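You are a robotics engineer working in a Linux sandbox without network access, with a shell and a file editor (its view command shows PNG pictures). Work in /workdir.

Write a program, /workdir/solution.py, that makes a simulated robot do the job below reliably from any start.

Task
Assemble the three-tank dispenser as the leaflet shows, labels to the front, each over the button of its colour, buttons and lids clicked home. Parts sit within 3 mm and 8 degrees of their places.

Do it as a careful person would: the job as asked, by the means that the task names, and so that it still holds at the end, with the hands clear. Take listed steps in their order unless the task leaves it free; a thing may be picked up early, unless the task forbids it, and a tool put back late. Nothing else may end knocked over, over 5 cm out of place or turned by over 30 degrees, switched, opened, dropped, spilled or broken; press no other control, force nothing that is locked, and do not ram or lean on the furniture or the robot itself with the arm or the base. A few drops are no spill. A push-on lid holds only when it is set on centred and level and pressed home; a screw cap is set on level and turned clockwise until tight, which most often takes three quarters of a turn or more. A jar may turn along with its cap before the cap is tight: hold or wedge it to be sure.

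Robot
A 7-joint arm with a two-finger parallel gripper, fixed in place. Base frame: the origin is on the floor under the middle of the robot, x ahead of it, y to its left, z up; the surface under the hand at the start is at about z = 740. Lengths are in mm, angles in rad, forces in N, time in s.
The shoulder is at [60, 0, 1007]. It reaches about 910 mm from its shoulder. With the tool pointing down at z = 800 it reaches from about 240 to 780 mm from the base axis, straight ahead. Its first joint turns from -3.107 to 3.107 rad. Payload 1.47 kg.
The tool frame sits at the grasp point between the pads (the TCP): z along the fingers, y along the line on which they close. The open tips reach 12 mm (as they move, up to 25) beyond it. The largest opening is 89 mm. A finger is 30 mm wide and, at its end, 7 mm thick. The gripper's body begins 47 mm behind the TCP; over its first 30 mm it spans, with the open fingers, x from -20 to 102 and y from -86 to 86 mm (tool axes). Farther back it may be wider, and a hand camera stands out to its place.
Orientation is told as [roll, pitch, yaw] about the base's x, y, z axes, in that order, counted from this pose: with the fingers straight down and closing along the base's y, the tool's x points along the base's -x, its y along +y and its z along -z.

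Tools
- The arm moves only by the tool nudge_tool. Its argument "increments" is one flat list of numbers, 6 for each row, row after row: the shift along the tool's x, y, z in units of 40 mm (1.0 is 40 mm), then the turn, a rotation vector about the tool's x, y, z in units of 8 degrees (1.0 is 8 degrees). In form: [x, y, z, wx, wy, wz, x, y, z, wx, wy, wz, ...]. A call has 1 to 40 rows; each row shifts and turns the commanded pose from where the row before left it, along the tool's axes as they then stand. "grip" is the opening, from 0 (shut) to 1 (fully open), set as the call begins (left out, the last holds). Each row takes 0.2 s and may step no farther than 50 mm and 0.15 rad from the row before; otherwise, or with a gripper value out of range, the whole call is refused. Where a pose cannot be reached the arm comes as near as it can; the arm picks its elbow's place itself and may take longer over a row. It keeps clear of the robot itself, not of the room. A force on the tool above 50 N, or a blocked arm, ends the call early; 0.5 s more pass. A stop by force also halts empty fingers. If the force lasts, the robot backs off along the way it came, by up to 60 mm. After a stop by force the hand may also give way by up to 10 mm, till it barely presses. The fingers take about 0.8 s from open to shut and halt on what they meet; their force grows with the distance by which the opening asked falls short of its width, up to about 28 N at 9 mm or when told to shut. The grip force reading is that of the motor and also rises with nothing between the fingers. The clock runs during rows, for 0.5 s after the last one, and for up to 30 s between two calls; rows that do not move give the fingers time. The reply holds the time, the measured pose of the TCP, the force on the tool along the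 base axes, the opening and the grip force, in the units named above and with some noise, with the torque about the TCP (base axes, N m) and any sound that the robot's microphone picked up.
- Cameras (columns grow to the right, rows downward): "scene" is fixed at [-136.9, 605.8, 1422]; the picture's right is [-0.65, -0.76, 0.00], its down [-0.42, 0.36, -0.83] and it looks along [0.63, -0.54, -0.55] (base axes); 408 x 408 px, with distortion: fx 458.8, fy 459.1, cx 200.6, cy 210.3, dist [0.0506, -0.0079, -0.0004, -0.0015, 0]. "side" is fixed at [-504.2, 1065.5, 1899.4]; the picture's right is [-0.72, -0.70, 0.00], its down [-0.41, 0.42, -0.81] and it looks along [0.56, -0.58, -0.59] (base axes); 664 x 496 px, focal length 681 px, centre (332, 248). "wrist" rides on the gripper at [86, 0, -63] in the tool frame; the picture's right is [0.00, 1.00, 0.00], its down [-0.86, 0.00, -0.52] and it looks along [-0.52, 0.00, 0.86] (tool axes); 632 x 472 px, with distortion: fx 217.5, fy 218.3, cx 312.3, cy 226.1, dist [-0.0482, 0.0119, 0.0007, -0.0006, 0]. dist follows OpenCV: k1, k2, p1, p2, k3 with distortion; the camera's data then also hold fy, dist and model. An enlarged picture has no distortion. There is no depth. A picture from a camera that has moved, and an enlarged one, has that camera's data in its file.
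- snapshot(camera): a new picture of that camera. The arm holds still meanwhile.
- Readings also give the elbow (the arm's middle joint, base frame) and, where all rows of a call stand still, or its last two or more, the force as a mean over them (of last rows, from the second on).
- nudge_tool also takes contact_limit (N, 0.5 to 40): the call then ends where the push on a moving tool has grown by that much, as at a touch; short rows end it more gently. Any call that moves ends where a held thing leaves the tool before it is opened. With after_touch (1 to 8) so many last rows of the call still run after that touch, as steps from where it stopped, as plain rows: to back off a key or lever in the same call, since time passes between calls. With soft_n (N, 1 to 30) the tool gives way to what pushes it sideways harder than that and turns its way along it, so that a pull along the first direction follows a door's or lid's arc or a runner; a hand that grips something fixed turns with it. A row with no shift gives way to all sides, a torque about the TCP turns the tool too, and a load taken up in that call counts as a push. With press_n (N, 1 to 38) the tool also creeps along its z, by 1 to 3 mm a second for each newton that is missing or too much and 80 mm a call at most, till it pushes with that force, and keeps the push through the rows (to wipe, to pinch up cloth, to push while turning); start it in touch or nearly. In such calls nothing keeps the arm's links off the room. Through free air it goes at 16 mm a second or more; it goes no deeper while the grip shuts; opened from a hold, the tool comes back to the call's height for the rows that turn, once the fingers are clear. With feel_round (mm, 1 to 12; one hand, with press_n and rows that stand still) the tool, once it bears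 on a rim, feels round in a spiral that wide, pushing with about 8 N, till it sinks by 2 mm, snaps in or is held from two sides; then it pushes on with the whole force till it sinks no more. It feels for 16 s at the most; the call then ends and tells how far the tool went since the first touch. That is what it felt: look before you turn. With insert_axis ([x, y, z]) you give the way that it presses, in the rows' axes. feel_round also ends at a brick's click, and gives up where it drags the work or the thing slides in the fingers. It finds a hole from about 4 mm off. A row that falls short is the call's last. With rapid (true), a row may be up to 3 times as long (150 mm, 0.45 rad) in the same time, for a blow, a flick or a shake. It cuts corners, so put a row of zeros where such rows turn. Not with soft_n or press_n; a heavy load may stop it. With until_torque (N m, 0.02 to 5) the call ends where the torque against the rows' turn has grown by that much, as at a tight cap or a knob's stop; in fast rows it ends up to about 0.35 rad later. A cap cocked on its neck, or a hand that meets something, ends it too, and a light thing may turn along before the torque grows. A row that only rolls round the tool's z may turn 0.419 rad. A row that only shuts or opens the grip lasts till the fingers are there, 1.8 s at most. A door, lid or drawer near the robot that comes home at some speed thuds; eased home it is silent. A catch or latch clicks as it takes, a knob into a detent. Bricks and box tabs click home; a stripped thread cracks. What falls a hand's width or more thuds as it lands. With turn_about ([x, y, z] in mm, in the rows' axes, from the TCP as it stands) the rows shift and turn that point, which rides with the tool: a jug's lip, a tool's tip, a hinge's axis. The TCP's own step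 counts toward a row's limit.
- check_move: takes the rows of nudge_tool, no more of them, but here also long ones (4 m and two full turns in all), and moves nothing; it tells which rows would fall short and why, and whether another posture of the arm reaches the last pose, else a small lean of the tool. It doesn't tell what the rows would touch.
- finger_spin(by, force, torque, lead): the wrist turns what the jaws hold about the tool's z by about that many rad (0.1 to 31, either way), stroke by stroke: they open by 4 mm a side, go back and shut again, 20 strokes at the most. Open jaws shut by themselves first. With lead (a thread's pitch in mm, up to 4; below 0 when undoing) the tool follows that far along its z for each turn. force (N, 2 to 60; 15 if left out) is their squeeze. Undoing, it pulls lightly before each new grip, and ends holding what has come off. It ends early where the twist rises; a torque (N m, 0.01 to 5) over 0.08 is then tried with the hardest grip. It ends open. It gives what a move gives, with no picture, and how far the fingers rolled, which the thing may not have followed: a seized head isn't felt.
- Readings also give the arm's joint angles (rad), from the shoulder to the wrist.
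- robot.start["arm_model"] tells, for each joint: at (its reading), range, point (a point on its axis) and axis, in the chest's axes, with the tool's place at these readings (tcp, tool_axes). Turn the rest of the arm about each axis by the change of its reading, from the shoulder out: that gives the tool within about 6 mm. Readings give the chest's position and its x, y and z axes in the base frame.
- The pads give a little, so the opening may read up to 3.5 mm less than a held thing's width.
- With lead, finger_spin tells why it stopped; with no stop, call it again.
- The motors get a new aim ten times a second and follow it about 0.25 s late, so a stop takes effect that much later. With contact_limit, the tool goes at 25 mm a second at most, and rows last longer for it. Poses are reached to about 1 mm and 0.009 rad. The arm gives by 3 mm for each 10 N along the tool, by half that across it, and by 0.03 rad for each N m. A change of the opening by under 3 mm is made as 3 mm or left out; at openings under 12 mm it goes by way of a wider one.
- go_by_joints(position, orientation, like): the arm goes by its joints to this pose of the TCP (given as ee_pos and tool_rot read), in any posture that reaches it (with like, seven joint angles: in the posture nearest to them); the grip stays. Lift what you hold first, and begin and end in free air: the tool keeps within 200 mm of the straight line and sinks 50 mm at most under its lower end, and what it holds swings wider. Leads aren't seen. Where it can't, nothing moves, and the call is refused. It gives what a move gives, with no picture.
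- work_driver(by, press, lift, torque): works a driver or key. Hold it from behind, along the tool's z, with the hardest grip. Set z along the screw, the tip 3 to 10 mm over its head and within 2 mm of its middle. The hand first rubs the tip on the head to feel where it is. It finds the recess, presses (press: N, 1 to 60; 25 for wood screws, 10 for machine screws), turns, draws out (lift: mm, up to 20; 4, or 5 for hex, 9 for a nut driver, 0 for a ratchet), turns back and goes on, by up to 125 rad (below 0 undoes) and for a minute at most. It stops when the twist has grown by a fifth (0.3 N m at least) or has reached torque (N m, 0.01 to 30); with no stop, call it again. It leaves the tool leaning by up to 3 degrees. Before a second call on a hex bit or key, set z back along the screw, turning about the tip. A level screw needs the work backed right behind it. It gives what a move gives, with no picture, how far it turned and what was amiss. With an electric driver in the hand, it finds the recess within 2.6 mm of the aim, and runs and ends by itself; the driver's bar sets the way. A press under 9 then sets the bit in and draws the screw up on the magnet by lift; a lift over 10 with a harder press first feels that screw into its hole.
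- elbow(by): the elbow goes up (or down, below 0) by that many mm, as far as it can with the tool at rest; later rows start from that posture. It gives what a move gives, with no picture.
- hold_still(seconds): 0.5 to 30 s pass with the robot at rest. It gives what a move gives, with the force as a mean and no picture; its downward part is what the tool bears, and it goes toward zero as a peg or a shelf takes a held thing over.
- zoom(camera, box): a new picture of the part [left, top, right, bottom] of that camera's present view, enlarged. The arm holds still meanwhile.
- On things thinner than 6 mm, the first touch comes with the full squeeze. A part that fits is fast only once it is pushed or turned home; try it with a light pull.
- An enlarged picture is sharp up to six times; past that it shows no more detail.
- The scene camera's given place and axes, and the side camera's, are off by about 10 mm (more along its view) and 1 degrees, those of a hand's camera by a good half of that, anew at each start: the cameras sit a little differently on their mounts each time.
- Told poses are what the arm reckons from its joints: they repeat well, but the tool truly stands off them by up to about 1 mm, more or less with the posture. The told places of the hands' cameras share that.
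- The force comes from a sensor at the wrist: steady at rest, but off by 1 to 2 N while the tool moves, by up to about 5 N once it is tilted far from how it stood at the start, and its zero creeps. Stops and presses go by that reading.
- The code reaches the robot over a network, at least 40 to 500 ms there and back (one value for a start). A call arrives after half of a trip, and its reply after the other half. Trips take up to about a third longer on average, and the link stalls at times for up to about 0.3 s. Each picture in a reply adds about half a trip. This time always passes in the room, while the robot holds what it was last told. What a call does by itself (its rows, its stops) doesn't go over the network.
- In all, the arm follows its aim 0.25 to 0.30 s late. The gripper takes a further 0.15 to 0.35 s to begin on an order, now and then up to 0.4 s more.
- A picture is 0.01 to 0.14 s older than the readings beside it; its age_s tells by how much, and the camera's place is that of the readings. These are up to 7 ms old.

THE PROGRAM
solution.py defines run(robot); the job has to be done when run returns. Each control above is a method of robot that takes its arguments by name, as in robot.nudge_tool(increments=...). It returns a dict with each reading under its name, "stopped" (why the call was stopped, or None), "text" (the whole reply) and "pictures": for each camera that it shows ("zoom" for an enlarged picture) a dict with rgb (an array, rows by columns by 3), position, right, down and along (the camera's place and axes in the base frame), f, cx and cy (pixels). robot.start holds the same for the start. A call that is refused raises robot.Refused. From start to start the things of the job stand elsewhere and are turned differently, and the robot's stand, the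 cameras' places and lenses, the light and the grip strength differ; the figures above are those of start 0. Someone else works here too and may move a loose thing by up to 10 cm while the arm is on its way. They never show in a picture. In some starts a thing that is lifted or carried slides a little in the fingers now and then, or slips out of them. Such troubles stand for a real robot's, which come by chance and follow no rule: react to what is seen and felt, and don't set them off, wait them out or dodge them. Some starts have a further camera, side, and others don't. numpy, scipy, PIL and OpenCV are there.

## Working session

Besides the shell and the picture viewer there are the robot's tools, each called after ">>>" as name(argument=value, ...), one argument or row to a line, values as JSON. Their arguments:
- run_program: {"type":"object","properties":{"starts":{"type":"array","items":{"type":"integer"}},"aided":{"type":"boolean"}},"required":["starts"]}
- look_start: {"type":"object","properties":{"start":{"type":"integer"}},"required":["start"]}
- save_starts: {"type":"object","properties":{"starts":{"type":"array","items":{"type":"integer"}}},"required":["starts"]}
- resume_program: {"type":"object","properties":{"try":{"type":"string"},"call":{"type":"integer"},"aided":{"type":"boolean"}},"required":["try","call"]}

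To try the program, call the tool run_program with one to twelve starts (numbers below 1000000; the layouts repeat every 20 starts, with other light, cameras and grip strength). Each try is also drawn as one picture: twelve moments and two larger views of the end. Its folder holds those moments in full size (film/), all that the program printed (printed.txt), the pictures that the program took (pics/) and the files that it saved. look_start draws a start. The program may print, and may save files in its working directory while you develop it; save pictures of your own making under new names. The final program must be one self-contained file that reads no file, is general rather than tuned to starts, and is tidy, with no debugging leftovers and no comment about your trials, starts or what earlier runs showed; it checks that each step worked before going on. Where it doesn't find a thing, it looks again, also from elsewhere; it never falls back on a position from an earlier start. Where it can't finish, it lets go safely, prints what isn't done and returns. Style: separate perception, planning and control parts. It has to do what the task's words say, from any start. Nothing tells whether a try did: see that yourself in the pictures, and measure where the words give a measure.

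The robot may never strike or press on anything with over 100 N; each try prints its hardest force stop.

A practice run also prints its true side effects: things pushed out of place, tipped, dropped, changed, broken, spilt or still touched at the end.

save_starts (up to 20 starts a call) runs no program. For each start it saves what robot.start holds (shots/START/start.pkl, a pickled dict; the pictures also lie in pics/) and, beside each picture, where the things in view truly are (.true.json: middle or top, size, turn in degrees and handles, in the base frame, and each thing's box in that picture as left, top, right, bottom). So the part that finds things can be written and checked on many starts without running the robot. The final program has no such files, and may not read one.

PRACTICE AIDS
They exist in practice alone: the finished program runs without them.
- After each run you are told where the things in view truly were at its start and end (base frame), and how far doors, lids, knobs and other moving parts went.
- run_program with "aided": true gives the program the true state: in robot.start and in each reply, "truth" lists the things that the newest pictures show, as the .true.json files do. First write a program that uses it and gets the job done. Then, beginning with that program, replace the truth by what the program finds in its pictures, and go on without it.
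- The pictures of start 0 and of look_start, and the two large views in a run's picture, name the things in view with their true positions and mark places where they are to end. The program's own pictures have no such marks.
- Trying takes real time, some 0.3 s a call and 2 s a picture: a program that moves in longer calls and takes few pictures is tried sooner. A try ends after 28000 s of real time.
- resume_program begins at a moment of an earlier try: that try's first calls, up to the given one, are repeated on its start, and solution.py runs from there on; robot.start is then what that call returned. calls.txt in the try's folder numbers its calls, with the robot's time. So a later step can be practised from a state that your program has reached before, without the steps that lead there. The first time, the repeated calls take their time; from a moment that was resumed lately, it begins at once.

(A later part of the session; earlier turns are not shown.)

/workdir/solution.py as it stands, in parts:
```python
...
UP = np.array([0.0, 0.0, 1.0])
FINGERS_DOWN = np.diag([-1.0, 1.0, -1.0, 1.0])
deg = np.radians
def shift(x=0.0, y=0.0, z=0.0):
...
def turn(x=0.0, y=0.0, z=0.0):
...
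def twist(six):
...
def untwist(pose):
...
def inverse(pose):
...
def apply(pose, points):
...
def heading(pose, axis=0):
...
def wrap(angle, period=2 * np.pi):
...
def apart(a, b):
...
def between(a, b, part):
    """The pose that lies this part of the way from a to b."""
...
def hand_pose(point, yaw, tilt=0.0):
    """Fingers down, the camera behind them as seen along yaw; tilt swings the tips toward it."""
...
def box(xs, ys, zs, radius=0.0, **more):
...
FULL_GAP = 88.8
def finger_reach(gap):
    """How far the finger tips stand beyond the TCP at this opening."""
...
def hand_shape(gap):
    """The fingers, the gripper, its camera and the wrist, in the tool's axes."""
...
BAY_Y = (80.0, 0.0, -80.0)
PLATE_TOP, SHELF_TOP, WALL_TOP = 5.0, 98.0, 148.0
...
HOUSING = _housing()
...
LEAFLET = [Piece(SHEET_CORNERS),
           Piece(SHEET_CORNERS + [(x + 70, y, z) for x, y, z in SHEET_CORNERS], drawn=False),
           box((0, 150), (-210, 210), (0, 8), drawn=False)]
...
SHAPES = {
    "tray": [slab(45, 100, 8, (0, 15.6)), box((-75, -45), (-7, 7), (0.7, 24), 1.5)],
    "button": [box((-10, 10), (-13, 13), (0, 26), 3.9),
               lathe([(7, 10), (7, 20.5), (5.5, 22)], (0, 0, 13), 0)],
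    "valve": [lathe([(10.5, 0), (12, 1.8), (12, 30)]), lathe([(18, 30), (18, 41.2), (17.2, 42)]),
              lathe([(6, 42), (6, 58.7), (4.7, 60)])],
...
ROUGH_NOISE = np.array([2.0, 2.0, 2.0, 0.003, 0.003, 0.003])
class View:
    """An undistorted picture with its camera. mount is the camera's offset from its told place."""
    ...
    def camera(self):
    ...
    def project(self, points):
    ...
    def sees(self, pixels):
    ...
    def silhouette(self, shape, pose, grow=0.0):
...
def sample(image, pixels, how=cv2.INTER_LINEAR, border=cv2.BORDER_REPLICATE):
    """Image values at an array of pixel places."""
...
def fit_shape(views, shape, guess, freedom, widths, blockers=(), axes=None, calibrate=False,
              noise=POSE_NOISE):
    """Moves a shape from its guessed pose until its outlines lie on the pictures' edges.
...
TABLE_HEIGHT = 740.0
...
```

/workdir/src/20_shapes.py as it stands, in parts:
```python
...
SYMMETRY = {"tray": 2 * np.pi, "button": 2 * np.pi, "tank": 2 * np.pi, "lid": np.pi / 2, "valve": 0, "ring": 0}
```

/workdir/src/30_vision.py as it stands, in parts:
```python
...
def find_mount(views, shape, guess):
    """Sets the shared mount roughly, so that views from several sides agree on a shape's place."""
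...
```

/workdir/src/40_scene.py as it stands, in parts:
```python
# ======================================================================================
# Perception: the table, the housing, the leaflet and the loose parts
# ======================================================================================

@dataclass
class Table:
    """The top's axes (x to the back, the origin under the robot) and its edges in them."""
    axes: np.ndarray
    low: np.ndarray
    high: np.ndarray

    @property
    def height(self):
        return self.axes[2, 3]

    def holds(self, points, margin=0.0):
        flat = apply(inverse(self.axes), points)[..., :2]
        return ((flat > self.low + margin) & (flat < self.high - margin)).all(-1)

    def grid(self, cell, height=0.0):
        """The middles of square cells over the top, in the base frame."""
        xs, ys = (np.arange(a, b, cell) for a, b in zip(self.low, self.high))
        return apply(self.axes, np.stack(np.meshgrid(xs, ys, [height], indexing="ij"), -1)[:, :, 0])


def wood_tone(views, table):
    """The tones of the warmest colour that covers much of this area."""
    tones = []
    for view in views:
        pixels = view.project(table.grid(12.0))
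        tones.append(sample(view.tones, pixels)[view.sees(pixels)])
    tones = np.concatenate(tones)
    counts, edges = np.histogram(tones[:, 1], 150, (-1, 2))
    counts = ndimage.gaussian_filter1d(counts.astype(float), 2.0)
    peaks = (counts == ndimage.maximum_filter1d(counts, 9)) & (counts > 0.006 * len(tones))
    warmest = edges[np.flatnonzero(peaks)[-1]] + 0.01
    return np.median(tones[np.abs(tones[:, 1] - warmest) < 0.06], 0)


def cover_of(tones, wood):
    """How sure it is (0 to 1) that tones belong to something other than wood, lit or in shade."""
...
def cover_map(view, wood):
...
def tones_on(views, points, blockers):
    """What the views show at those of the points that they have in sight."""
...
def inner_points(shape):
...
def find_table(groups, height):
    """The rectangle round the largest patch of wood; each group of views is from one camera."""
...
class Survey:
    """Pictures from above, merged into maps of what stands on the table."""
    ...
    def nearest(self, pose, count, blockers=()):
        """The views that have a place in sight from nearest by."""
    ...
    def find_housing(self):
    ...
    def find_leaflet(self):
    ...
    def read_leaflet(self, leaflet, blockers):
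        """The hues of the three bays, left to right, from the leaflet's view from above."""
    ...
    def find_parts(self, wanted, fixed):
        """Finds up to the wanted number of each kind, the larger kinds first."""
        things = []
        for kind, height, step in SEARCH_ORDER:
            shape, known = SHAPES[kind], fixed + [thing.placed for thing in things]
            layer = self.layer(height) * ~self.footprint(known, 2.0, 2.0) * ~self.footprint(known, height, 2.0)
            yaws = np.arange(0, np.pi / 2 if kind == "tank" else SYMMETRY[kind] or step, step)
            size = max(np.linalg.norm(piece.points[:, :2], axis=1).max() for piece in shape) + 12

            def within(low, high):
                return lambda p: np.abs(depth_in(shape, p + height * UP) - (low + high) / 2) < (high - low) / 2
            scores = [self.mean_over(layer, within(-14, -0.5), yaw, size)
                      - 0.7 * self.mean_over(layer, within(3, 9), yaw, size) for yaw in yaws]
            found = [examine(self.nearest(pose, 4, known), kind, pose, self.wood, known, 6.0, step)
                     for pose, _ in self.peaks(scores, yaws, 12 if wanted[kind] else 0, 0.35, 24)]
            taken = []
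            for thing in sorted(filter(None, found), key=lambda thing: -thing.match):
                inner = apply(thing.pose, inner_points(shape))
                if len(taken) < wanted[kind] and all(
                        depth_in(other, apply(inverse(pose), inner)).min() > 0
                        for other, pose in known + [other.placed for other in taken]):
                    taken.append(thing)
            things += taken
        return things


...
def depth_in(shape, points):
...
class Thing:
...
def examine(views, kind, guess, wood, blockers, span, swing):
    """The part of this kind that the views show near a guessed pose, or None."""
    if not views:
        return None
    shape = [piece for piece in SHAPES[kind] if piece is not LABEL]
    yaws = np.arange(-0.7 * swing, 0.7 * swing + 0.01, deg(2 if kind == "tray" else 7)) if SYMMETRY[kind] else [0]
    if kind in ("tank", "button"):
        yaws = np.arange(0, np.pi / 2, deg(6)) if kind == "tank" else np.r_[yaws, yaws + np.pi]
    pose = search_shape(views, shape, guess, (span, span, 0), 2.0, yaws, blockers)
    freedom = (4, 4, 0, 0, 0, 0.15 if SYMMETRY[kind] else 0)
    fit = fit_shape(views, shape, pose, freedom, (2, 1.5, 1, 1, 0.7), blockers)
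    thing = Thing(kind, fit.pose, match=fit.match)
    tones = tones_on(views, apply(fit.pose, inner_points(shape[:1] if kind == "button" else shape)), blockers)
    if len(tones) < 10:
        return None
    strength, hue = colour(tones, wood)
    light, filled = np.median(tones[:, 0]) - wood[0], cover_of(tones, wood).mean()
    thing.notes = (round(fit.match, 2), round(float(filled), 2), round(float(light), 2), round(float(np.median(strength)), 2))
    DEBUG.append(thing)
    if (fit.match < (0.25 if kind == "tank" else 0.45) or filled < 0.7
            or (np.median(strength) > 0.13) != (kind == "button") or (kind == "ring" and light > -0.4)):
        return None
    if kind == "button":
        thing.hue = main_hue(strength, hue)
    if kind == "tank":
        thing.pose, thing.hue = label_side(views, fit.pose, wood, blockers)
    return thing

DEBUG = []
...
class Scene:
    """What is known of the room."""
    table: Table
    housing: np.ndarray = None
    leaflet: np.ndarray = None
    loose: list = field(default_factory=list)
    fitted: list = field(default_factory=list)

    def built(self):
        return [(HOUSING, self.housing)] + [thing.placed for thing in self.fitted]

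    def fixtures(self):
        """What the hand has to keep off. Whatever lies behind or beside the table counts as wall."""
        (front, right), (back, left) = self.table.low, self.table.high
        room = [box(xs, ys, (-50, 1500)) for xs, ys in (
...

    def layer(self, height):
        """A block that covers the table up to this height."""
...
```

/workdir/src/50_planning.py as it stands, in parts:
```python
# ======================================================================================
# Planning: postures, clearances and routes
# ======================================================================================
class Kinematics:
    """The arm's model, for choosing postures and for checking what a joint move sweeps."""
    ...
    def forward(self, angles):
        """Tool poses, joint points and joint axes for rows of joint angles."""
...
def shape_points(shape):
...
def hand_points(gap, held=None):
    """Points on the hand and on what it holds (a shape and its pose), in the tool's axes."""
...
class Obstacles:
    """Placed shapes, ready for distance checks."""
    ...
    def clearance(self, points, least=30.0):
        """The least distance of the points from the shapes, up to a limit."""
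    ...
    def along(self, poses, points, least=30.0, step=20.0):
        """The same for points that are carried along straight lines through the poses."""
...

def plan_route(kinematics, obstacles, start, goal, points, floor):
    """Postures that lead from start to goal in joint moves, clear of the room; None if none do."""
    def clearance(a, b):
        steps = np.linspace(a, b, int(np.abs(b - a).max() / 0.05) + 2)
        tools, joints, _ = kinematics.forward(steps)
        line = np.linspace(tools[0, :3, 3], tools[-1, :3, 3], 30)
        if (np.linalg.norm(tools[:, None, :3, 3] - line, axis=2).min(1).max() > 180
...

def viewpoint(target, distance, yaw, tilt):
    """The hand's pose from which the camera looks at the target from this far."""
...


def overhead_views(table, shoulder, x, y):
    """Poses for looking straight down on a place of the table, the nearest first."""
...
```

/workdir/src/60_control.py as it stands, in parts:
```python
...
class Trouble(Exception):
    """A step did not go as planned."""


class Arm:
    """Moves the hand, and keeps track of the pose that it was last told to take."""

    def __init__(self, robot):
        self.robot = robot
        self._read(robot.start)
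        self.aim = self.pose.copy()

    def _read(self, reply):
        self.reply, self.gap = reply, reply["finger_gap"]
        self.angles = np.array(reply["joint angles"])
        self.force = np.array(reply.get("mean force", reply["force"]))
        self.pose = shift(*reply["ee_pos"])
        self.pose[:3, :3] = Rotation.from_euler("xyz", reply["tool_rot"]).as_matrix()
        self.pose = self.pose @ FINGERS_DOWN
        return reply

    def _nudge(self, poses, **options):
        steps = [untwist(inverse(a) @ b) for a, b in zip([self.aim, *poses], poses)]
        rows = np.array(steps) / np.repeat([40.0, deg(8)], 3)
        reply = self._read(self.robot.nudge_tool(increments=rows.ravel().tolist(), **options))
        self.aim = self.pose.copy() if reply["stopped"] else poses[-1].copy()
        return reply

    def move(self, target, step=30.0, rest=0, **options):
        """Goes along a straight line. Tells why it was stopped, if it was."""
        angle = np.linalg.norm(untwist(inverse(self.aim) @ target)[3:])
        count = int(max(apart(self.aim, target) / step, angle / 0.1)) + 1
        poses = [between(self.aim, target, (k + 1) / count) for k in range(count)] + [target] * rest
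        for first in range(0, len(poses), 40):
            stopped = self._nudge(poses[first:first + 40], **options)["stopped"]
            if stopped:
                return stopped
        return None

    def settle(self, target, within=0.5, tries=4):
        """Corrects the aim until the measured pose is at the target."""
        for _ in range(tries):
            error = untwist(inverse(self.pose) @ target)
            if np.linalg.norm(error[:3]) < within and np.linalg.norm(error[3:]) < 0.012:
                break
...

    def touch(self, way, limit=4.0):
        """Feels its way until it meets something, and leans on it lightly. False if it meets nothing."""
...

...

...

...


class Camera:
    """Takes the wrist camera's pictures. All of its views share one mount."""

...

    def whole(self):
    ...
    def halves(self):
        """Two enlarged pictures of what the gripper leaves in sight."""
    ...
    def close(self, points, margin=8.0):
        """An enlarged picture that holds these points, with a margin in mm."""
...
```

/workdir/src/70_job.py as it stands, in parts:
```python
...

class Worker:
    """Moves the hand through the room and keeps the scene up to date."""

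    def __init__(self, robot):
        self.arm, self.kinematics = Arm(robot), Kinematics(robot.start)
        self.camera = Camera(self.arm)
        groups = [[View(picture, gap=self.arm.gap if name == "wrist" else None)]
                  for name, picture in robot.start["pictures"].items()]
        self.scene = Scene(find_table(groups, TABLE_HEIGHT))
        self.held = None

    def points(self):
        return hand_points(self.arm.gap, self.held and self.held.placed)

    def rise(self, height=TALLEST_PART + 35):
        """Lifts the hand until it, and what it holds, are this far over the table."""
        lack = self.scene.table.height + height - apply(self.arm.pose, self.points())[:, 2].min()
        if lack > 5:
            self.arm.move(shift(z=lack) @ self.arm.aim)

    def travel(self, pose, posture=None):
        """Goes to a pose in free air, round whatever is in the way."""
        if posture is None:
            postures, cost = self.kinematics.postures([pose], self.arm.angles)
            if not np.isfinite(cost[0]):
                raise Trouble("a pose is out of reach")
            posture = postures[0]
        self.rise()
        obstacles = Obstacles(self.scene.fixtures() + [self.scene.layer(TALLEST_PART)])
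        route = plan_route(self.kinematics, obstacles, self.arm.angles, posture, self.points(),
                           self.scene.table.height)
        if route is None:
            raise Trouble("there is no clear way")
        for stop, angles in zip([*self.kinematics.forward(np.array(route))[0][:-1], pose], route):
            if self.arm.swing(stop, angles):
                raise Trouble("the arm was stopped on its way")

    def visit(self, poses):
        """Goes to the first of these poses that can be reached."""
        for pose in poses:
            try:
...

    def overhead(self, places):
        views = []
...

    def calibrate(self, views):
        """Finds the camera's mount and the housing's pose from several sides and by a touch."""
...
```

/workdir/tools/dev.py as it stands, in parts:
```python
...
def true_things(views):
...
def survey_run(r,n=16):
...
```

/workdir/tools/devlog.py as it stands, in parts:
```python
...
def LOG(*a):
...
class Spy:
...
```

```bash
cd /workdir; python3 - <<'EOF'
s=open('src/50_planning.py').read()
a=s.index("def plan_route"); b=s.index("def viewpoint")
route=s[a:b]; views=s[b:]; s=s[:a]
s=s.replace("# Planning: postures, clearances and routes","# Planning: postures, clearances, grasps and routes")
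s+=views+'''

@dataclass(frozen=True)
class Handling:
    """How a kind of part is held and put in. Places are in the part's or the housing's axes."""
    width: float     # between the pads
    tips: float      # height of the lowest finger corner over the part's base
    middle: tuple    # x and z of the point at which the pads bear
    yaws: tuple      # the hand's possible turns about the part, in degrees
    seat: tuple      # x and z of the part's place in the housing
    entry: tuple     # x and z from the seat: the way in, from free air to the last stop
    rim: float       # how far before the seat a part that misses is stopped
    clicks: bool = False


ANY_YAW = tuple(range(-165, 181, 15))
HANDLING = {
    "tray": Handling(14, 3, (-62, 13), (0, 180), (-18.5, PLATE_TOP), ((-84, 130), (-84, 12), (-84, 1)), 76),
    "button": Handling(26, 3, (-7, 13), (0, 180), (-46, 71), ((-50, 75), (-24, 30), (-24, 0)), 12, True),
    "valve": Handling(12, 43, (0, 51), ANY_YAW, (0, 68), ((-50, 100), (0, 60), (0, 42)), 30),
    "ring": Handling(32, 1, (0, 4), ANY_YAW, (0, 110), ((-50, 70), (0, 40), (0, 30)), 18),
    "tank": Handling(50, 65, (0, 77), (0, 90, -90, 180), (0, 118), ((-100, 60), (0, 40), (0, 22)), 10),
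    "lid": Handling(17.5, 12, (0, 19), ANY_YAW, (0, 201), ((-60, 60), (0, 32), (0, 20)), 7, True)}
TILTS = (0, -8, 8, -16, 16, -24, -30)
TALLEST_PART, FREE_AIR = 95.0, 130.0


def seat_of(kind, bay, housing):
    x, z = HANDLING[kind].seat
    return housing @ shift(x, BAY_Y[bay], z)


def way_in(kind, seat):
    return [seat @ shift(x, 0, z) for x, z in HANDLING[kind].entry] + [seat]


def hand_on(kind, yaw, tilt):
    """The hand's pose in a part's axes. A tilted hand takes a low part with its lower corner."""
    how = HANDLING[kind]
    x, z = how.middle
    aside = np.clip(tilt / deg(16), -1, 1) * 6 * (kind in ("ring", "lid"))
    pose = hand_pose((x, 0, z), yaw, tilt) @ shift(aside)
    sink = (pose[2, 3] - how.tips - 15 * abs(np.sin(tilt))) / np.cos(tilt)
    return pose @ shift(z=sink - finger_reach(how.width))


@dataclass
class Grasp:
    thing: Thing
    part: np.ndarray    # the thing's pose, turned within its symmetry to face the hand
    hand: np.ndarray    # the hand's pose in these axes
    gap: float
    cost: float
    in_way: list = field(default_factory=list)


class Planner:
    def __init__(self, kinematics, scene):
        self.kinematics, self.scene = kinematics, scene

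    def reach_costs(self, poses, now):
        return self.kinematics.postures(poses, now)[1]

    def struck(self, poses, points, spare, but=None):
        """The loose things that points come near on their way through these poses."""
        return [thing for thing in self.scene.loose if thing is not but
                and Obstacles([thing.placed]).along(poses, points, spare) < spare]

    def can_insert(self, kind, hand, seat, now):
        poses = [pose @ hand for pose in way_in(kind, seat)]
        points = hand_points(HANDLING[kind].width + 9)
        return (np.isfinite(self.reach_costs(poses, now)).all()
                and Obstacles(self.scene.fixtures()).along(poses, points, 5.0) > 0.5)

    def grasp(self, thing, now, seat=None):
        """The best grasp on a thing; with a seat, one from which it can be put in there."""
        kind, how, period = thing.kind, HANDLING[thing.kind], SYMMETRY[thing.kind]
        options = []
        for yaw, tilt in itertools.product(deg(how.yaws), deg(TILTS)):
            rest = wrap(yaw, period) if period else 0.0
            if seat is None or kind == "tank" or abs(rest) < 1:
                cost = abs(tilt) * (3 + (tilt > 0)) + 0.7 * min(abs(rest), 1.5)
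                options.append(Grasp(thing, thing.pose @ turn(z=yaw - rest), hand_on(kind, rest, tilt), 0, cost))
        poses = np.array([option.part @ option.hand for option in options])
        costs = np.maximum(self.reach_costs(poses, now), self.reach_costs(shift(z=FREE_AIR) @ poses, now))
        for option, cost in zip(options, costs):
            option.cost += 0.5 * cost
        fixed = Obstacles(self.scene.fixtures())
        loose = Obstacles([other.placed for other in self.scene.loose if other is not thing])
        best = None
        for option in sorted(options, key=lambda option: option.cost):
            if option.cost >= (best.cost if best else np.inf):
                break
            pose = option.part @ option.hand
            path = [shift(z=FREE_AIR) @ pose, pose]
            for spare, extra in ((14, 0.0), (8, 0.6)):
                points = hand_points(how.width + spare)
                room = fixed.along(path, points, 16.0)
                if room < 4:
                    continue
                near = loose.along(path, points, room)
                in_way = self.struck(path, points, 4.0, thing) if near < 4 else []
                cost = option.cost + extra + (16 - max(near, 4)) ** 2 / 80 + 4 * len(in_way)
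                if cost < (best.cost if best else np.inf) and (
                        seat is None or self.can_insert(kind, option.hand, seat, now)):
                    best = Grasp(thing, option.part, option.hand, how.width + spare, cost, in_way)
                if near >= 16:
                    break
        return best

    def in_way_of_seat(self, grasp, seat):
        kind = grasp.thing.kind
        points = hand_points(HANDLING[kind].width + 9, (SHAPES[kind], inverse(grasp.hand)))
        return self.struck([pose @ grasp.hand for pose in way_in(kind, seat)], points, 7.0, grasp.thing)

    def free_spot(self, thing, hand, now, keep_free=()):
        """A pose on the table where a thing can be set down with this hand and taken up again."""
        scene, shape = self.scene, SHAPES[thing.kind]
        placed = scene.fixtures() + [other.placed for other in scene.loose if other is not thing]
        size = 60.0 if thing.kind == "tray" else 35.0
        spots = scene.table.grid(15.0).reshape(-1, 3)
        reach = np.linalg.norm((spots - self.kinematics.shoulder)[:, :2], axis=1)
        spots = spots[(reach > 340) & (reach < 660) & scene.table.holds(spots, size)]
        room = np.min([depth_in(other, apply(inverse(pose), spots + z * UP))
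                       for other, pose in [*placed, *keep_free] for z in (4, 36)], 0)
        cost = np.linalg.norm(spots - thing.pose[:3, 3], axis=1) / 12 - room.clip(None, size + 45)
        obstacles, reserved = Obstacles(placed), Obstacles(keep_free)
        own = shape_points(shape)
        hands = [apply(pose, hand_points(HANDLING[thing.kind].width + 14))
                 for pose in (hand, hand_on(thing.kind, 0, 0))]
        for index in [k for k in np.argsort(cost) if room[k] > size][:150]:
            for yaw in deg([0, 35, -35, 70, -70]):
                pose = shift(*spots[index]) @ turn(z=heading(scene.table.axes) + yaw)
                path = [shift(z=FREE_AIR) @ pose, pose]
                if (scene.table.holds(apply(pose, own), 12).all()
                        and reserved.clearance(apply(pose, own), 10.0) >= 10
                        and all(obstacles.along(path, points, 12.0) >= 12 for points in (own, *hands))
                        and np.isfinite(self.reach_costs([stop @ hand for stop in path], now)).all()):
                    return pose
        return None

    def free_air(self, pose, points, now):
        """The lowest pose straight above this one at which a joint move may begin or end."""
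        least = self.scene.table.height + FREE_AIR - apply(pose, points)[:, 2].min()
        poses = [shift(z=max(least, 0) + more) @ pose for more in range(0, 161, 20)]
        obstacles = Obstacles(self.scene.fixtures())
        rooms = [obstacles.clearance(apply(lifted, points), 25.0) - 0.3 * k if np.isfinite(cost) else -99
                 for k, (lifted, cost) in enumerate(zip(poses, self.reach_costs(poses, now)))]
        return poses[int(np.argmax(rooms))]

'''
route=route.replace("def plan_route(kinematics, obstacles, start, goal, points, floor):","def route(self, start, goal, points):").replace('''None if none do."""
''','''None if none do."""
    kinematics, floor = self.kinematics, self.scene.table.height
    obstacles = Obstacles(self.scene.fixtures() + [self.scene.layer(TALLEST_PART)])

''')
s+="\n".join(("    "+l if l else l) for l in route.rstrip().split("\n"))+"\n"
open('src/50_planning.py','w').write(s)

s=open('src/40_scene.py').read()
s=s.replace('''                if len(taken) < wanted[kind] and all(''','''                if len(taken) < wanted[kind] and self.table.holds(inner).all() and all(''')
s=s.replace('''or (kind == "ring" and light > -0.4)):''','''or (light > -0.35 if kind == "ring" else light < -1.0)):''')
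s=s.replace("    leaflet: np.ndarray = None\n","    leaflet: np.ndarray = None\n    wood: np.ndarray = None\n")
s+='''
    def everything(self, but=None):
        return [(LEAFLET, self.leaflet), *self.built(),
                *(thing.placed for thing in self.loose if thing is not but)]

    def changed(self, view, around, radius=200.0):
        """Tells whether a view shows the table round a point otherwise than it is known."""
        known = np.zeros_like(view.valid)
        for shape, pose in self.everything():
            known |= view.silhouette(shape, pose, grow=9.0)
        cells = self.table.grid(3.0)
        pixels = view.project(cells)
        strange = ((sample(cover_map(view, self.wood) * (1 - known), pixels) > 0.7) & view.sees(pixels)
                   & (np.linalg.norm(cells - around, axis=2) < radius) & self.table.holds(cells, 15))
        if ndimage.binary_erosion(strange, iterations=2).sum() > 8:
            return True
        for thing in self.loose:
            tones = tones_on([view], apply(thing.pose, inner_points(SHAPES[thing.kind])), ())
            if (np.linalg.norm(thing.pose[:3, 3] - around) < radius and len(tones) > 20
                    and cover_of(tones, self.wood).mean() < 0.4):
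                return True
        return False
'''
open('src/40_scene.py','w').write(s)

s=open('src/60_control.py').read()
a=s.index("class Arm:"); b=s.index("class Camera")
s=s[:a]+'''class Arm:
    """Moves the hand, and keeps track of the pose that it was last told to take."""

    def __init__(self, robot):
        self.robot, self.clicks = robot, 0
        self._read(robot.start)
        self.aim = self.pose.copy()

    def _read(self, reply):
        self.gap, self.angles = reply["finger_gap"], np.array(reply["joint angles"])
        self.force = np.array(reply.get("mean force", reply["force"]))
        self.pose = shift(*reply["ee_pos"])
        self.pose[:3, :3] = Rotation.from_euler("xyz", reply["tool_rot"]).as_matrix()
        self.pose = self.pose @ FINGERS_DOWN
        self.clicks += any(word in str(reply.get("heard", "")) for word in ("snap", "click"))

    def _follow(self, reply, aim):
        self._read(reply)
        self.aim = self.pose.copy() if reply["stopped"] else aim.copy()
        return reply["stopped"]

    def _nudge(self, poses, **options):
        steps = [untwist(inverse(a) @ b) for a, b in zip([self.aim, *poses], poses)]
        rows = np.array(steps) / np.repeat([40.0, deg(8)], 3)
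        return self._follow(self.robot.nudge_tool(increments=rows.ravel().tolist(), **options), poses[-1])

    def _line(self, target, step, rest=0, **options):
        angle = np.linalg.norm(untwist(inverse(self.aim) @ target)[3:])
        count = int(max(apart(self.aim, target) / step, angle / 0.1)) + 1
        poses = [between(self.aim, target, (k + 1) / count) for k in range(count)] + [target] * rest
        for first in range(0, len(poses), 40):
            stopped = self._nudge(poses[first:first + 40], **options)
            if stopped:
                return stopped
        return None

    def move(self, target, step=25.0, rest=0):
        """Goes along a straight line."""
        stopped = self._line(target, step, rest)
        if stopped:
            raise Trouble(stopped)

    def feel(self, target, limit=5.0, step=4.0):
        """Goes slowly along a straight line. Tells whether it was stopped on the way."""
        return bool(self._line(target, step, contact_limit=limit))

    def approach(self, target):
        """Goes slowly to a pose that should be free."""
        if self.feel(target, 6.0, 8.0):
            raise Trouble("the hand met something on its way")
        if apart(self.pose, target) > 5:
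            raise Trouble("the hand fell short of its aim")

    def settle(self, target, within=0.5, free=UP):
        """Corrects the aim until the hand is at the target; along one direction less exactly."""
        for _ in range(5):
            error = untwist(inverse(self.pose) @ target)
            off = self.pose[:3, :3] @ error[:3]
            if np.linalg.norm(off - 0.5 * free * (off @ free)) < within and np.linalg.norm(error[3:]) < 0.013:
                break
            self.move(self.aim @ twist(error * (1.0 if np.linalg.norm(off) > 2 else 0.6)))

    def push(self, way, step, unloaded):
        """Pushes on by a step and gives way to side forces. Gives the force against the way."""
        load = self.force - unloaded
        side = load - way * (load @ way)
        self.move(shift(*way * step + (0.2 * side).clip(-1.5, 1.5)) @ self.aim, rest=2)
        return -(self.force - unloaded) @ way

    def relax(self, unloaded):
        """Eases off until the hand hardly bears on anything."""
        for _ in range(5):
            load = self.force - unloaded
            if np.linalg.norm(load) < 3:
                break
            self.move(between(self.aim, self.pose, 0.8) if np.linalg.norm(load) > 10
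                      else shift(*0.25 * load) @ self.aim, rest=2)

    def grip(self, gap):
        self._nudge([self.aim], grip=float(np.clip(gap / FULL_GAP, 0, 1)))

    def weigh(self):
        """The force reading at rest."""
        self._nudge([self.aim] * 2)
        return self.force

    def swing(self, pose, posture):
        """Goes to a pose by the joints."""
        angles = Rotation.from_matrix((pose @ FINGERS_DOWN)[:3, :3]).as_euler("xyz")
        try:
            stopped = self._follow(self.robot.go_by_joints(
                position=pose[:3, 3].tolist(), orientation=angles.tolist(), like=posture.tolist()), pose)
        except self.robot.Refused as refusal:
            raise NoWay(str(refusal)) from refusal
        if stopped:
            raise Trouble(stopped)


'''+s[b:]
s=s.replace('''    """A step did not go as planned."""
''','''    """A step did not go as planned."""


class NoWay(Trouble):
    """The arm can't get to a pose."""
''')
open('src/60_control.py','w').write(s)

s=open('src/70_job.py').read()
a=s.index("    def overhead(self"); b=s.index("    def calibrate")
mid=s[a:b]
open('src/65_worker.py','w').write('''class Worker:
    """Takes the hand through the room and keeps the scene up to date."""

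    def __init__(self, robot):
        self.arm, self.kinematics = Arm(robot), Kinematics(robot.start)
        self.camera = Camera(self.arm)
        groups = [[View(picture, gap=self.arm.gap if name == "wrist" else None)]
                  for name, picture in robot.start["pictures"].items()]
        self.scene = Scene(find_table(groups, TABLE_HEIGHT))
        self.planner = Planner(self.kinematics, self.scene)
        self.held = None
        self.bay_hues = None

    def points(self):
        return hand_points(self.arm.gap, self.held and self.held.placed)

    def rise(self):
        """Lifts the hand, and what it holds, straight into free air."""
        clear = self.planner.free_air(self.arm.pose, self.points(), self.arm.angles)
        lift = clear[2, 3] - self.arm.pose[2, 3]
        if lift > 5:
            self.arm.move(shift(z=lift) @ self.arm.aim)

    def travel(self, pose):
        """Goes to a pose in free air, round whatever is in the way."""
        self.rise()
        postures, costs = self.kinematics.postures([pose], self.arm.angles)
        route = np.isfinite(costs[0]) and self.planner.route(self.arm.angles, postures[0], self.points())
        if not route:
            raise NoWay("there is no clear way")
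        for stop, angles in zip([*self.kinematics.forward(np.array(route))[0][:-1], pose], route):
            self.arm.swing(stop, angles)

    def go_above(self, pose):
        self.travel(self.planner.free_air(pose, self.points(), self.arm.angles))

    def visit(self, poses):
        """Goes to the first of these poses that can be reached."""
        for pose in poses:
            try:
                self.travel(pose)
                return True
            except NoWay:
                continue
        return False

    def overhead(self, x, ys):
        """Pictures from above a row of places on the table, the nearer end first."""
        table, views = self.scene.table, []
        backward = apply(inverse(table.axes), self.arm.pose[:3, 3])[1] > ys.mean()
        for y in ys[::-1] if backward else ys:
            if self.visit(overhead_views(table, self.kinematics.shoulder, x, y)):
                views += self.camera.halves()
        return views

    def front_row(self, attempt):
        table = self.scene.table
        inset, margin = ((140, 190), (60, 120), (220, 260))[attempt % 3]
        return self.overhead(table.low[0] + inset, np.linspace(table.low[1] + margin, table.high[1] - margin, 5))

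    def back_row(self, attempt):
        table = self.scene.table
        middle = apply(inverse(table.axes), self.scene.housing[:3, 3])[1] + (0, -60, 60)[attempt % 3]
        return self.overhead(table.high[0] - 100, middle + np.array([-130, 30, 220]))

    def find_fixtures(self):
        """Finds the table's edges, the housing and the leaflet; gives the views that show them."""
        scene, views = self.scene, []
        for attempt in range(3):
            views += self.front_row(attempt)
            scene.table = find_table([views], scene.table.height)
            survey = Survey(views, scene.table)
            housing, leaflet = survey.find_housing(), survey.find_leaflet()
            if housing is not None and leaflet is not None:
                scene.housing = find_mount(survey.nearest(housing, 3), HOUSING, housing)
                scene.leaflet = scene.housing @ inverse(housing) @ leaflet
                return views
        raise Trouble("the housing and the leaflet were not found")

    def calibrate(self, overhead):
        """Finds the camera's mount and the housing's pose, from several sides and by a touch."""
        scene, arm = self.scene, self.arm
        views = Survey(overhead, scene.table).nearest(scene.housing, 3)
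        corners = np.concatenate([piece.points for piece in HOUSING])
        for y, yaw, tilt in ((0, 100, 5), (-30, -80, 5), (-40, 0, 5), (50, 0, -12)):
            target = apply(scene.housing, (-10, y, 80))
            if self.visit(viewpoint(target, far, heading(scene.housing) + deg(yaw), deg(tilt))
                          for far in (290, 350, 420)):
                views.append(self.camera.close(apply(scene.housing, corners), 15))
        rough = find_mount(views, HOUSING, scene.housing)
        fit = fit_shape(views, HOUSING, rough, (5, 5, 3, 0, 0, 0.03), (3, 2, 2, 1.5, 1),
                        calibrate=True, noise=ROUGH_NOISE)
        if fit.match < 0.5:
            raise Trouble("the views of the housing don't agree")
        scene.housing = fit.pose
        on_shelf = scene.housing @ hand_pose((0, 40, SHELF_TOP + finger_reach(0)), 0)
        arm.grip(0)
        self.go_above(on_shelf)
        if not arm.feel(shift(z=-12) @ on_shelf):
            raise Trouble("the housing is not where it was seen")
        arm.move(shift(z=-2) @ arm.aim, rest=2)
        scene.housing = shift(z=arm.pose[2, 3] - on_shelf[2, 3]) @ scene.housing
        self.rise()
        scene.housing = fit_shape(views, HOUSING, scene.housing, (5, 5, 0, 0, 0, 0.01),
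                                  (2, 1.5, 1, 1, 0.7, 0.7, 0.5), calibrate=True).pose
        scene.table = find_table([overhead], scene.housing[2, 3])

    def survey(self, views=()):
        """Finds the loose parts. While any is missing it looks again, from other places."""
        scene = self.scene
        wanted = {kind: (1 if kind == "tray" else len(BAY_Y)) - sum(thing.kind == kind for thing in scene.fitted)
                  for kind in SHAPES}
        for attempt in range(3):
            if not views:
                self.rise()
                self.arm.grip(FULL_GAP)
                views = self.front_row(attempt) + self.back_row(attempt)
            survey, views = Survey(views, scene.table), ()
            scene.wood, leaflet = survey.wood, survey.find_leaflet()
            scene.leaflet = scene.leaflet if leaflet is None else leaflet
            scene.loose = survey.find_parts(wanted, [(LEAFLET, scene.leaflet), *scene.built()])
            self.bay_hues = self.bay_hues or survey.read_leaflet(scene.leaflet, scene.everything()[1:])
            LOG("SURVEY", [(t.kind, t.pose[:2, 3].round().tolist(), round(t.match, 2)) for t in scene.loose])
            if len(scene.loose) == sum(wanted.values()) and self.bay_hues:
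                break

    def get_bearings(self):
        views = self.find_fixtures()
        views += self.back_row(0)
        self.calibrate(views)
        self.survey(views)


''')
open('src/70_job.py','w').write('''# ======================================================================================
# The job
# ======================================================================================

STEPS = [("tray", 1)] + [(kind, bay) for kind in ("button", "valve", "ring", "tank", "lid") for bay in range(3)]
RESTS_ON = {"ring": "valve", "tank": "ring", "lid": "tank"}
BAY_NAMES = ("left", "middle", "right")
HARDEST_PUSH = 41.0


class Moved(Trouble):
    """The table is not as it was last seen."""


class Assembler(Worker):
    """Fetches the parts one by one, puts them in and checks them."""

    def __init__(self, robot):
        super().__init__(robot)
        self.done = {}
        self.stale = False

    def look_at(self, kind, pose, margin=10.0):
        return self.camera.close(apply(pose, np.concatenate([piece.points for piece in SHAPES[kind]])), margin)

    def holding(self, kind):
        return abs(self.arm.gap - HANDLING[kind].width) < 4

    def pick(self, grasp, wary=True):
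        arm, scene, thing, kind = self.arm, self.scene, grasp.thing, grasp.thing.kind
        LOG("PICK", kind, grasp.part[:3, 3], "cost", round(grasp.cost, 2), "gap", grasp.gap,
            np.degrees(Rotation.from_matrix((grasp.part @ grasp.hand @ FINGERS_DOWN)[:3, :3]).as_euler("xyz")).round())
        self.rise()
        arm.grip(grasp.gap)
        self.go_above(grasp.part @ grasp.hand)
        if wary and scene.changed(self.camera.whole(), grasp.part[:3, 3]):
            raise Moved("something has been moved")
        arm.approach(shift(z=45) @ grasp.part @ grasp.hand)
        others = scene.everything(but=thing)
        seen = examine([self.look_at(kind, grasp.part, 14)], kind, grasp.part, scene.wood, others, 8.0, deg(10))
        LOG("  seen", DEBUG[-1].notes, untwist(inverse(grasp.part) @ DEBUG[-1].pose) * [1, 1, 1, 57, 57, 57])
        if seen is None or (kind in ("button", "tank") and abs(wrap(seen.hue - thing.hue)) > 0.7):
            raise Moved(f"the {kind} is no longer where it was")
        thing.pose = seen.pose
        if abs(wrap(heading(seen.pose) - heading(grasp.part))) > deg(15):
            raise Trouble(f"the {kind} is turned otherwise than it seemed")
        target = seen.pose @ grasp.hand
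        arm.move(shift(z=45) @ target)
        arm.approach(target)
        arm.settle(target, 1.0)
        arm.grip(0)
        if not self.holding(kind):
            raise Moved(f"the fingers missed the {kind}")
        fit = fit_shape([self.look_at(kind, seen.pose)], SHAPES[kind], seen.pose, (2, 3, 0, 0, 0, 0.05),
                        (2, 1.5, 1, 0.7, 0.5, 0.4), others)
        LOG("  gripped", round(fit.match, 2), fit.points, untwist(grasp.hand @ inverse(arm.pose) @ fit.pose) * [1, 1, 1, 57, 57, 57])
        scene.loose.remove(thing)
        self.held = Thing(kind, inverse(arm.pose) @ fit.pose, thing.hue)
        self.rise()

    def check_hold(self, view):
        """Measures anew how the part lies between the fingers."""
        held = self.held
        if not self.holding(held.kind):
            raise Trouble(f"the {held.kind} has left the fingers")
        tool, spin = view.tool, 0.04 if held.kind == "lid" else 0.004
        fit = fit_shape([view], SHAPES[held.kind], tool @ held.pose, (1.5, 0.4, 1.5, 0.005, 0.04, spin),
                        (2, 1.5, 1, 0.7, 0.5, 0.4, 0.4), axes=tool @ shift(z=15), noise=0.0)
        LOG("  hold", round(fit.match, 2), fit.points, untwist(inverse(tool @ held.pose) @ fit.pose) * [1, 1, 1, 57, 57, 57], fit.spread * [1, 1, 1, 57, 57, 57])
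        held.pose = inverse(tool) @ fit.pose

    def local_seat(self, view, kind, bay):
        """The seat as this view shows it: the arm's reckoning is off a little with each posture."""
        scene = self.scene
        in_hand = [(SHAPES[kind], view.tool @ self.held.pose)] if self.held else []
        if kind == "lid":
            tank = self.done["tank", bay]
            fit = fit_shape([view], *tank.placed, (1.0, 1.0, 0.3, 0, 0, 0.02), (1.5, 1, 0.7, 0.5, 0.4), in_hand, noise=0.0)
            LOG("  seat", round(fit.match, 2), fit.points, untwist(inverse(tank.pose) @ fit.pose) * [1, 1, 1, 57, 57, 57])
            return fit.pose @ shift(z=HANDLING["lid"].seat[1] - HANDLING["tank"].seat[1])
        fit = fit_shape([view], HOUSING, scene.housing, (1.0, 1.0, 0.3, 0, 0, 0.002), (1.5, 1, 0.7, 0.5, 0.4),
                        in_hand + scene.built()[1:], noise=0.0)
        LOG("  seat", round(fit.match, 2), fit.points, untwist(inverse(scene.housing) @ fit.pose) * [1, 1, 1, 57, 57, 57])
        return seat_of(kind, bay, fit.pose)

    def let_go(self):
        self.arm.grip(HANDLING[self.held.kind].width + 9)
        self.held = None

    def set_aside(self, keep_free=()):
        """Sets the held part down on a free spot of the table."""
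        arm, held = self.arm, self.held
        now = Thing(held.kind, arm.pose @ held.pose, held.hue)
        spot = self.planner.free_spot(now, inverse(held.pose), arm.angles, keep_free)
        if spot is None:
            raise NoWay(f"there is no room to set the {held.kind} down")
        LOG("ASIDE", held.kind, spot[:3, 3])
        self.go_above(spot @ inverse(held.pose))
        self.check_hold(self.look_at(held.kind, arm.pose @ held.pose))
        arm.approach(shift(z=12) @ spot @ inverse(held.pose))
        arm.feel(shift(z=-6) @ arm.aim @ shift(z=0) if False else shift(z=-18) @ arm.aim, 3.0, 2.0)
        self.let_go()
        self.scene.loose.append(Thing(held.kind, spot, held.hue))
        self.rise()

    def insert(self, kind, bay):
        arm, how = self.arm, HANDLING[kind]
        seat = seat_of(kind, bay, self.scene.housing)
        stops = way_in(kind, seat)
        way = seat[:3, 0] if kind in ("tray", "button") else -UP
        self.travel(stops[0] @ inverse(self.held.pose))
        for stop in stops[1:3 if kind != "tray" else 2]:
            arm.approach(stop @ inverse(self.held.pose))
        unloaded = arm.weigh()
        part = arm.pose @ self.held.pose
        corners = np.concatenate([piece.points for piece in SHAPES[kind]])
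        view = self.camera.close(np.r_[apply(part, corners), apply(seat, corners)], 12)
        self.check_hold(view)
        seat = self.local_seat(view, kind, bay)
        home = seat @ inverse(self.held.pose)
        if kind == "tray":
            home = shift(z=1.5) @ home
        start = shift(*-way * (how.rim + 5)) @ home
        arm.move(start)
        arm.settle(start, 0.45, way)

        def short():
            return (home - arm.pose)[:3, 3] @ way
        clicks = arm.clicks
        arm.feel(shift(*way * (short() + 4)) @ arm.aim, 5.0, 2.5)
        LOG("  felt: short", round(short(), 1), "side", (home - arm.pose)[:3, 3])
        arm.weigh()
        force = 0.0
        for _ in range(30):
            limit = HARDEST_PUSH if how.clicks or short() > 1.5 else 7.0
            if short() > how.rim - 2.5:
                limit = 12.0
            if arm.clicks > clicks and how.clicks:
                limit = min(limit, force)
            if force >= limit or short() < -4:
                break
            force = arm.push(way, min(3.0, max((limit - force) / 2.2, 1.0)), unloaded)
        LOG("  pushed: short", round(short(), 1), "force", round(force, 1), "clicks", arm.clicks - clicks, "side", (home - arm.pose)[:3, 3])
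        arm.relax(unloaded)
        hue = self.held.hue
        self.let_go()
        arm.move(shift(z=45) @ arm.aim)
        view = self.look_at(kind, seat, 15)
        fit = fit_shape([view], SHAPES[kind], seat, (2, 2, 2, 0.03, 0.03, 0.05), (2, 1.5, 1, 0.7, 0.5), self.scene.built(), noise=0.0)
        LOG("  placed", round(fit.match, 2), fit.points, untwist(inverse(seat) @ fit.pose) * [1, 1, 1, 57, 57, 57])
        thing = Thing(kind, seat_of(kind, bay, self.scene.housing), hue)
        self.done[kind, bay] = thing
        self.scene.fitted.append(thing)

    def candidates(self, kind, bay):
        things = [thing for thing in self.scene.loose if thing.kind == kind]
        if kind not in ("button", "tank"):
            return things
        return [thing for thing in things
                if np.argmin(np.abs(wrap(np.array(self.bay_hues) - thing.hue))) == bay]

    def fetch(self, kind, bay):
        """Takes up a part for this seat, after clearing away what hinders that."""
        planner, seat = self.planner, seat_of(kind, bay, self.scene.housing)
        for _ in range(8):
            things = self.candidates(kind, bay)
            if not things:
                raise Moved(f"no {kind} is in sight")
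            grasps = list(filter(None, (planner.grasp(thing, self.arm.angles, seat) for thing in things)))
            grasp = min(grasps, key=lambda grasp: grasp.cost, default=None)
            hindrances = grasp.in_way + planner.in_way_of_seat(grasp, seat) if grasp else things[:1]
            if not hindrances:
                return self.pick(grasp)
            clearing = planner.grasp(hindrances[0], self.arm.angles)
            if clearing and clearing.in_way:
                clearing = planner.grasp(clearing.in_way[0], self.arm.angles)
            if clearing is None or clearing.in_way:
                raise NoWay(f"the way to the {kind} can't be cleared")
            keep_free = [([box((-190, 0), (-115, 115), (0, 150))], self.scene.housing)]
            if grasp:
                keep_free += [(hand_shape(grasp.gap), grasp.part @ grasp.hand)]
            self.pick(clearing)
            self.set_aside(keep_free)
        raise NoWay(f"the way to the {kind} can't be cleared")

    def install(self, kind, bay):
        for _ in range(3):
            try:
                LOG("=====", kind, bay)
                if self.stale:
                    self.survey()
                    self.stale = False
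                self.fetch(kind, bay)
                self.insert(kind, bay)
                return
            except Trouble as trouble:
                LOG("TROUBLE", trouble)
                print("TROUBLE", kind, bay, trouble)
                self.arm.weigh()
                if self.held and self.holding(self.held.kind):
                    raise
                self.held = None
                self.arm.grip(max(self.arm.gap, HANDLING[kind].width + 9))
                self.camera.whole()
                self.rise()
                self.stale = True


def run(robot):
    job = Assembler(Spy(robot))
    job.get_bearings()
    _pickle.dump((job.camera.mount, job.scene.housing, job.scene.leaflet), open("cal.pkl", "wb"))
    LOG("CAL", untwist(job.camera.mount) * [1, 1, 1, 57, 57, 57], job.scene.housing[:3, 3], np.degrees(heading(job.scene.housing)))
    for kind, bay in STEPS:
        if kind not in RESTS_ON or (RESTS_ON[kind], bay) in job.done:
            job.install(kind, bay)
    job.rise()
''')
EOF
sed -i 's/arm.feel(shift(z=-6) @ arm.aim @ shift(z=0) if False else shift(z=-18) @ arm.aim, 3.0, 2.0)/arm.feel(shift(z=-18) @ arm.aim, 3.0, 2.0)/' src/70_job.py
tools/build.sh tools/devlog.py; python3 -m pyflakes solution.py 2>/dev/null | head; cat > tools/plan.py <<'EOF'
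import sys; sys.path.insert(0,'/workdir/tools')
from dev import *
import time
for s in map(int,sys.argv[1:]):
    V,S,H=survey_run(f'runs/013_start{s}'); L=S.find_leaflet(); sc=Scene(S.table,H,L,S.wood,true_things(V))
    st=pickle.load(open(f'shots/{s}/start.pkl','rb')); P=Planner(Kinematics(st),sc); now=np.array(st['joint angles']); out=[]; t0=time.time()
    for kind,bay in STEPS:
        seat=seat_of(kind,bay,H); gs=[P.grasp(t,now,seat) for t in sc.loose if t.kind==kind]
        if not all(gs): out.append('NONE-'+kind)
        g=min(filter(None,gs),key=lambda g:g.cost); e=np.degrees(Rotation.from_matrix((g.part@g.hand@FINGERS_DOWN)[:3,:3]).as_euler('xyz'))
        h=P.in_way_of_seat(g,seat)
        out.append(f"{kind[:2]} {g.cost:.1f} y{e[2]:.0f} t{e[1]:.0f}"+''.join(' X'+t.kind for t in g.in_way)+''.join(' S'+t.kind for t in h))
        sc.loose.remove(g.thing); sc.fitted.append(Thing(kind,seat))
    print(s,round(time.time()-t0,1),' | '.join(out))
EOF
python3 tools/plan.py 1 7 9 12
```

```text
1 5.8 tr 0.0 y-33 t0 Svalve | bu 0.0 y4 t0 | bu 0.0 y5 t0 | bu 0.0 y24 t0 | va 0.0 y11 t0 | va 0.0 y-146 t0 | va 0.5 y3 t0 | ri 0.0 y-10 t0 | ri 0.3 y-54 t0 | ri 0.5 y47 t0 | ta 0.0 y-18 t0 | ta 0.0 y152 t0 | ta 1.1 y-77 t0 | li 0.0 y-118 t0 | li 0.0 y166 t0 | li 0.0 y172 t0
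7 7.6 tr 0.0 y14 t0 Svalve | bu 0.1 y61 t0 | bu 0.2 y57 t0 | bu 0.0 y37 t0 | va 0.0 y176 t0 | va 0.0 y167 t0 | va 0.0 y148 t0 | ri 0.0 y-91 t0 | ri 0.6 y-70 t0 | ri 1.0 y104 t-8 | ta 0.1 y39 t0 | ta 0.3 y67 t0 | ta 1.1 y-31 t0 | li 0.0 y-147 t0 | li 0.0 y132 t0 | li 0.0 y130 t0
9 6.0 tr 0.0 y175 t0 Sring Slid | bu 0.0 y15 t0 | bu 5.8 y1 t0 Xbutton | bu 0.0 y10 t0 | va 0.0 y-5 t0 | va 0.0 y-60 t0 | va 0.8 y-123 t8 | ri 0.0 y-29 t0 | ri 0.8 y-15 t0 | ri 1.0 y-1 t-16 | ta 0.0 y159 t0 | ta 0.2 y-1 t0 | ta 2.3 y87 t-24 | li 0.0 y44 t0 | li 0.0 y-97 t0 | li 0.1 y11 t0
12 4.7 tr 0.1 y-2 t0 Sring Svalve | bu 0.0 y4 t0 | bu 0.0 y-10 t0 | bu 0.2 y-20 t0 | va 0.0 y-71 t0 | va 0.4 y-27 t-8 | va 0.8 y-137 t0 | ri 0.0 y-112 t0 | ri 0.0 y10 t0 | ri 0.0 y-45 t0 | ta 0.0 y-28 t0 | ta 0.1 y-3 t0 | ta 1.1 y-108 t0 | li 0.0 y56 t0 | li 0.0 y80 t0 | li 0.0 y64 t0
```

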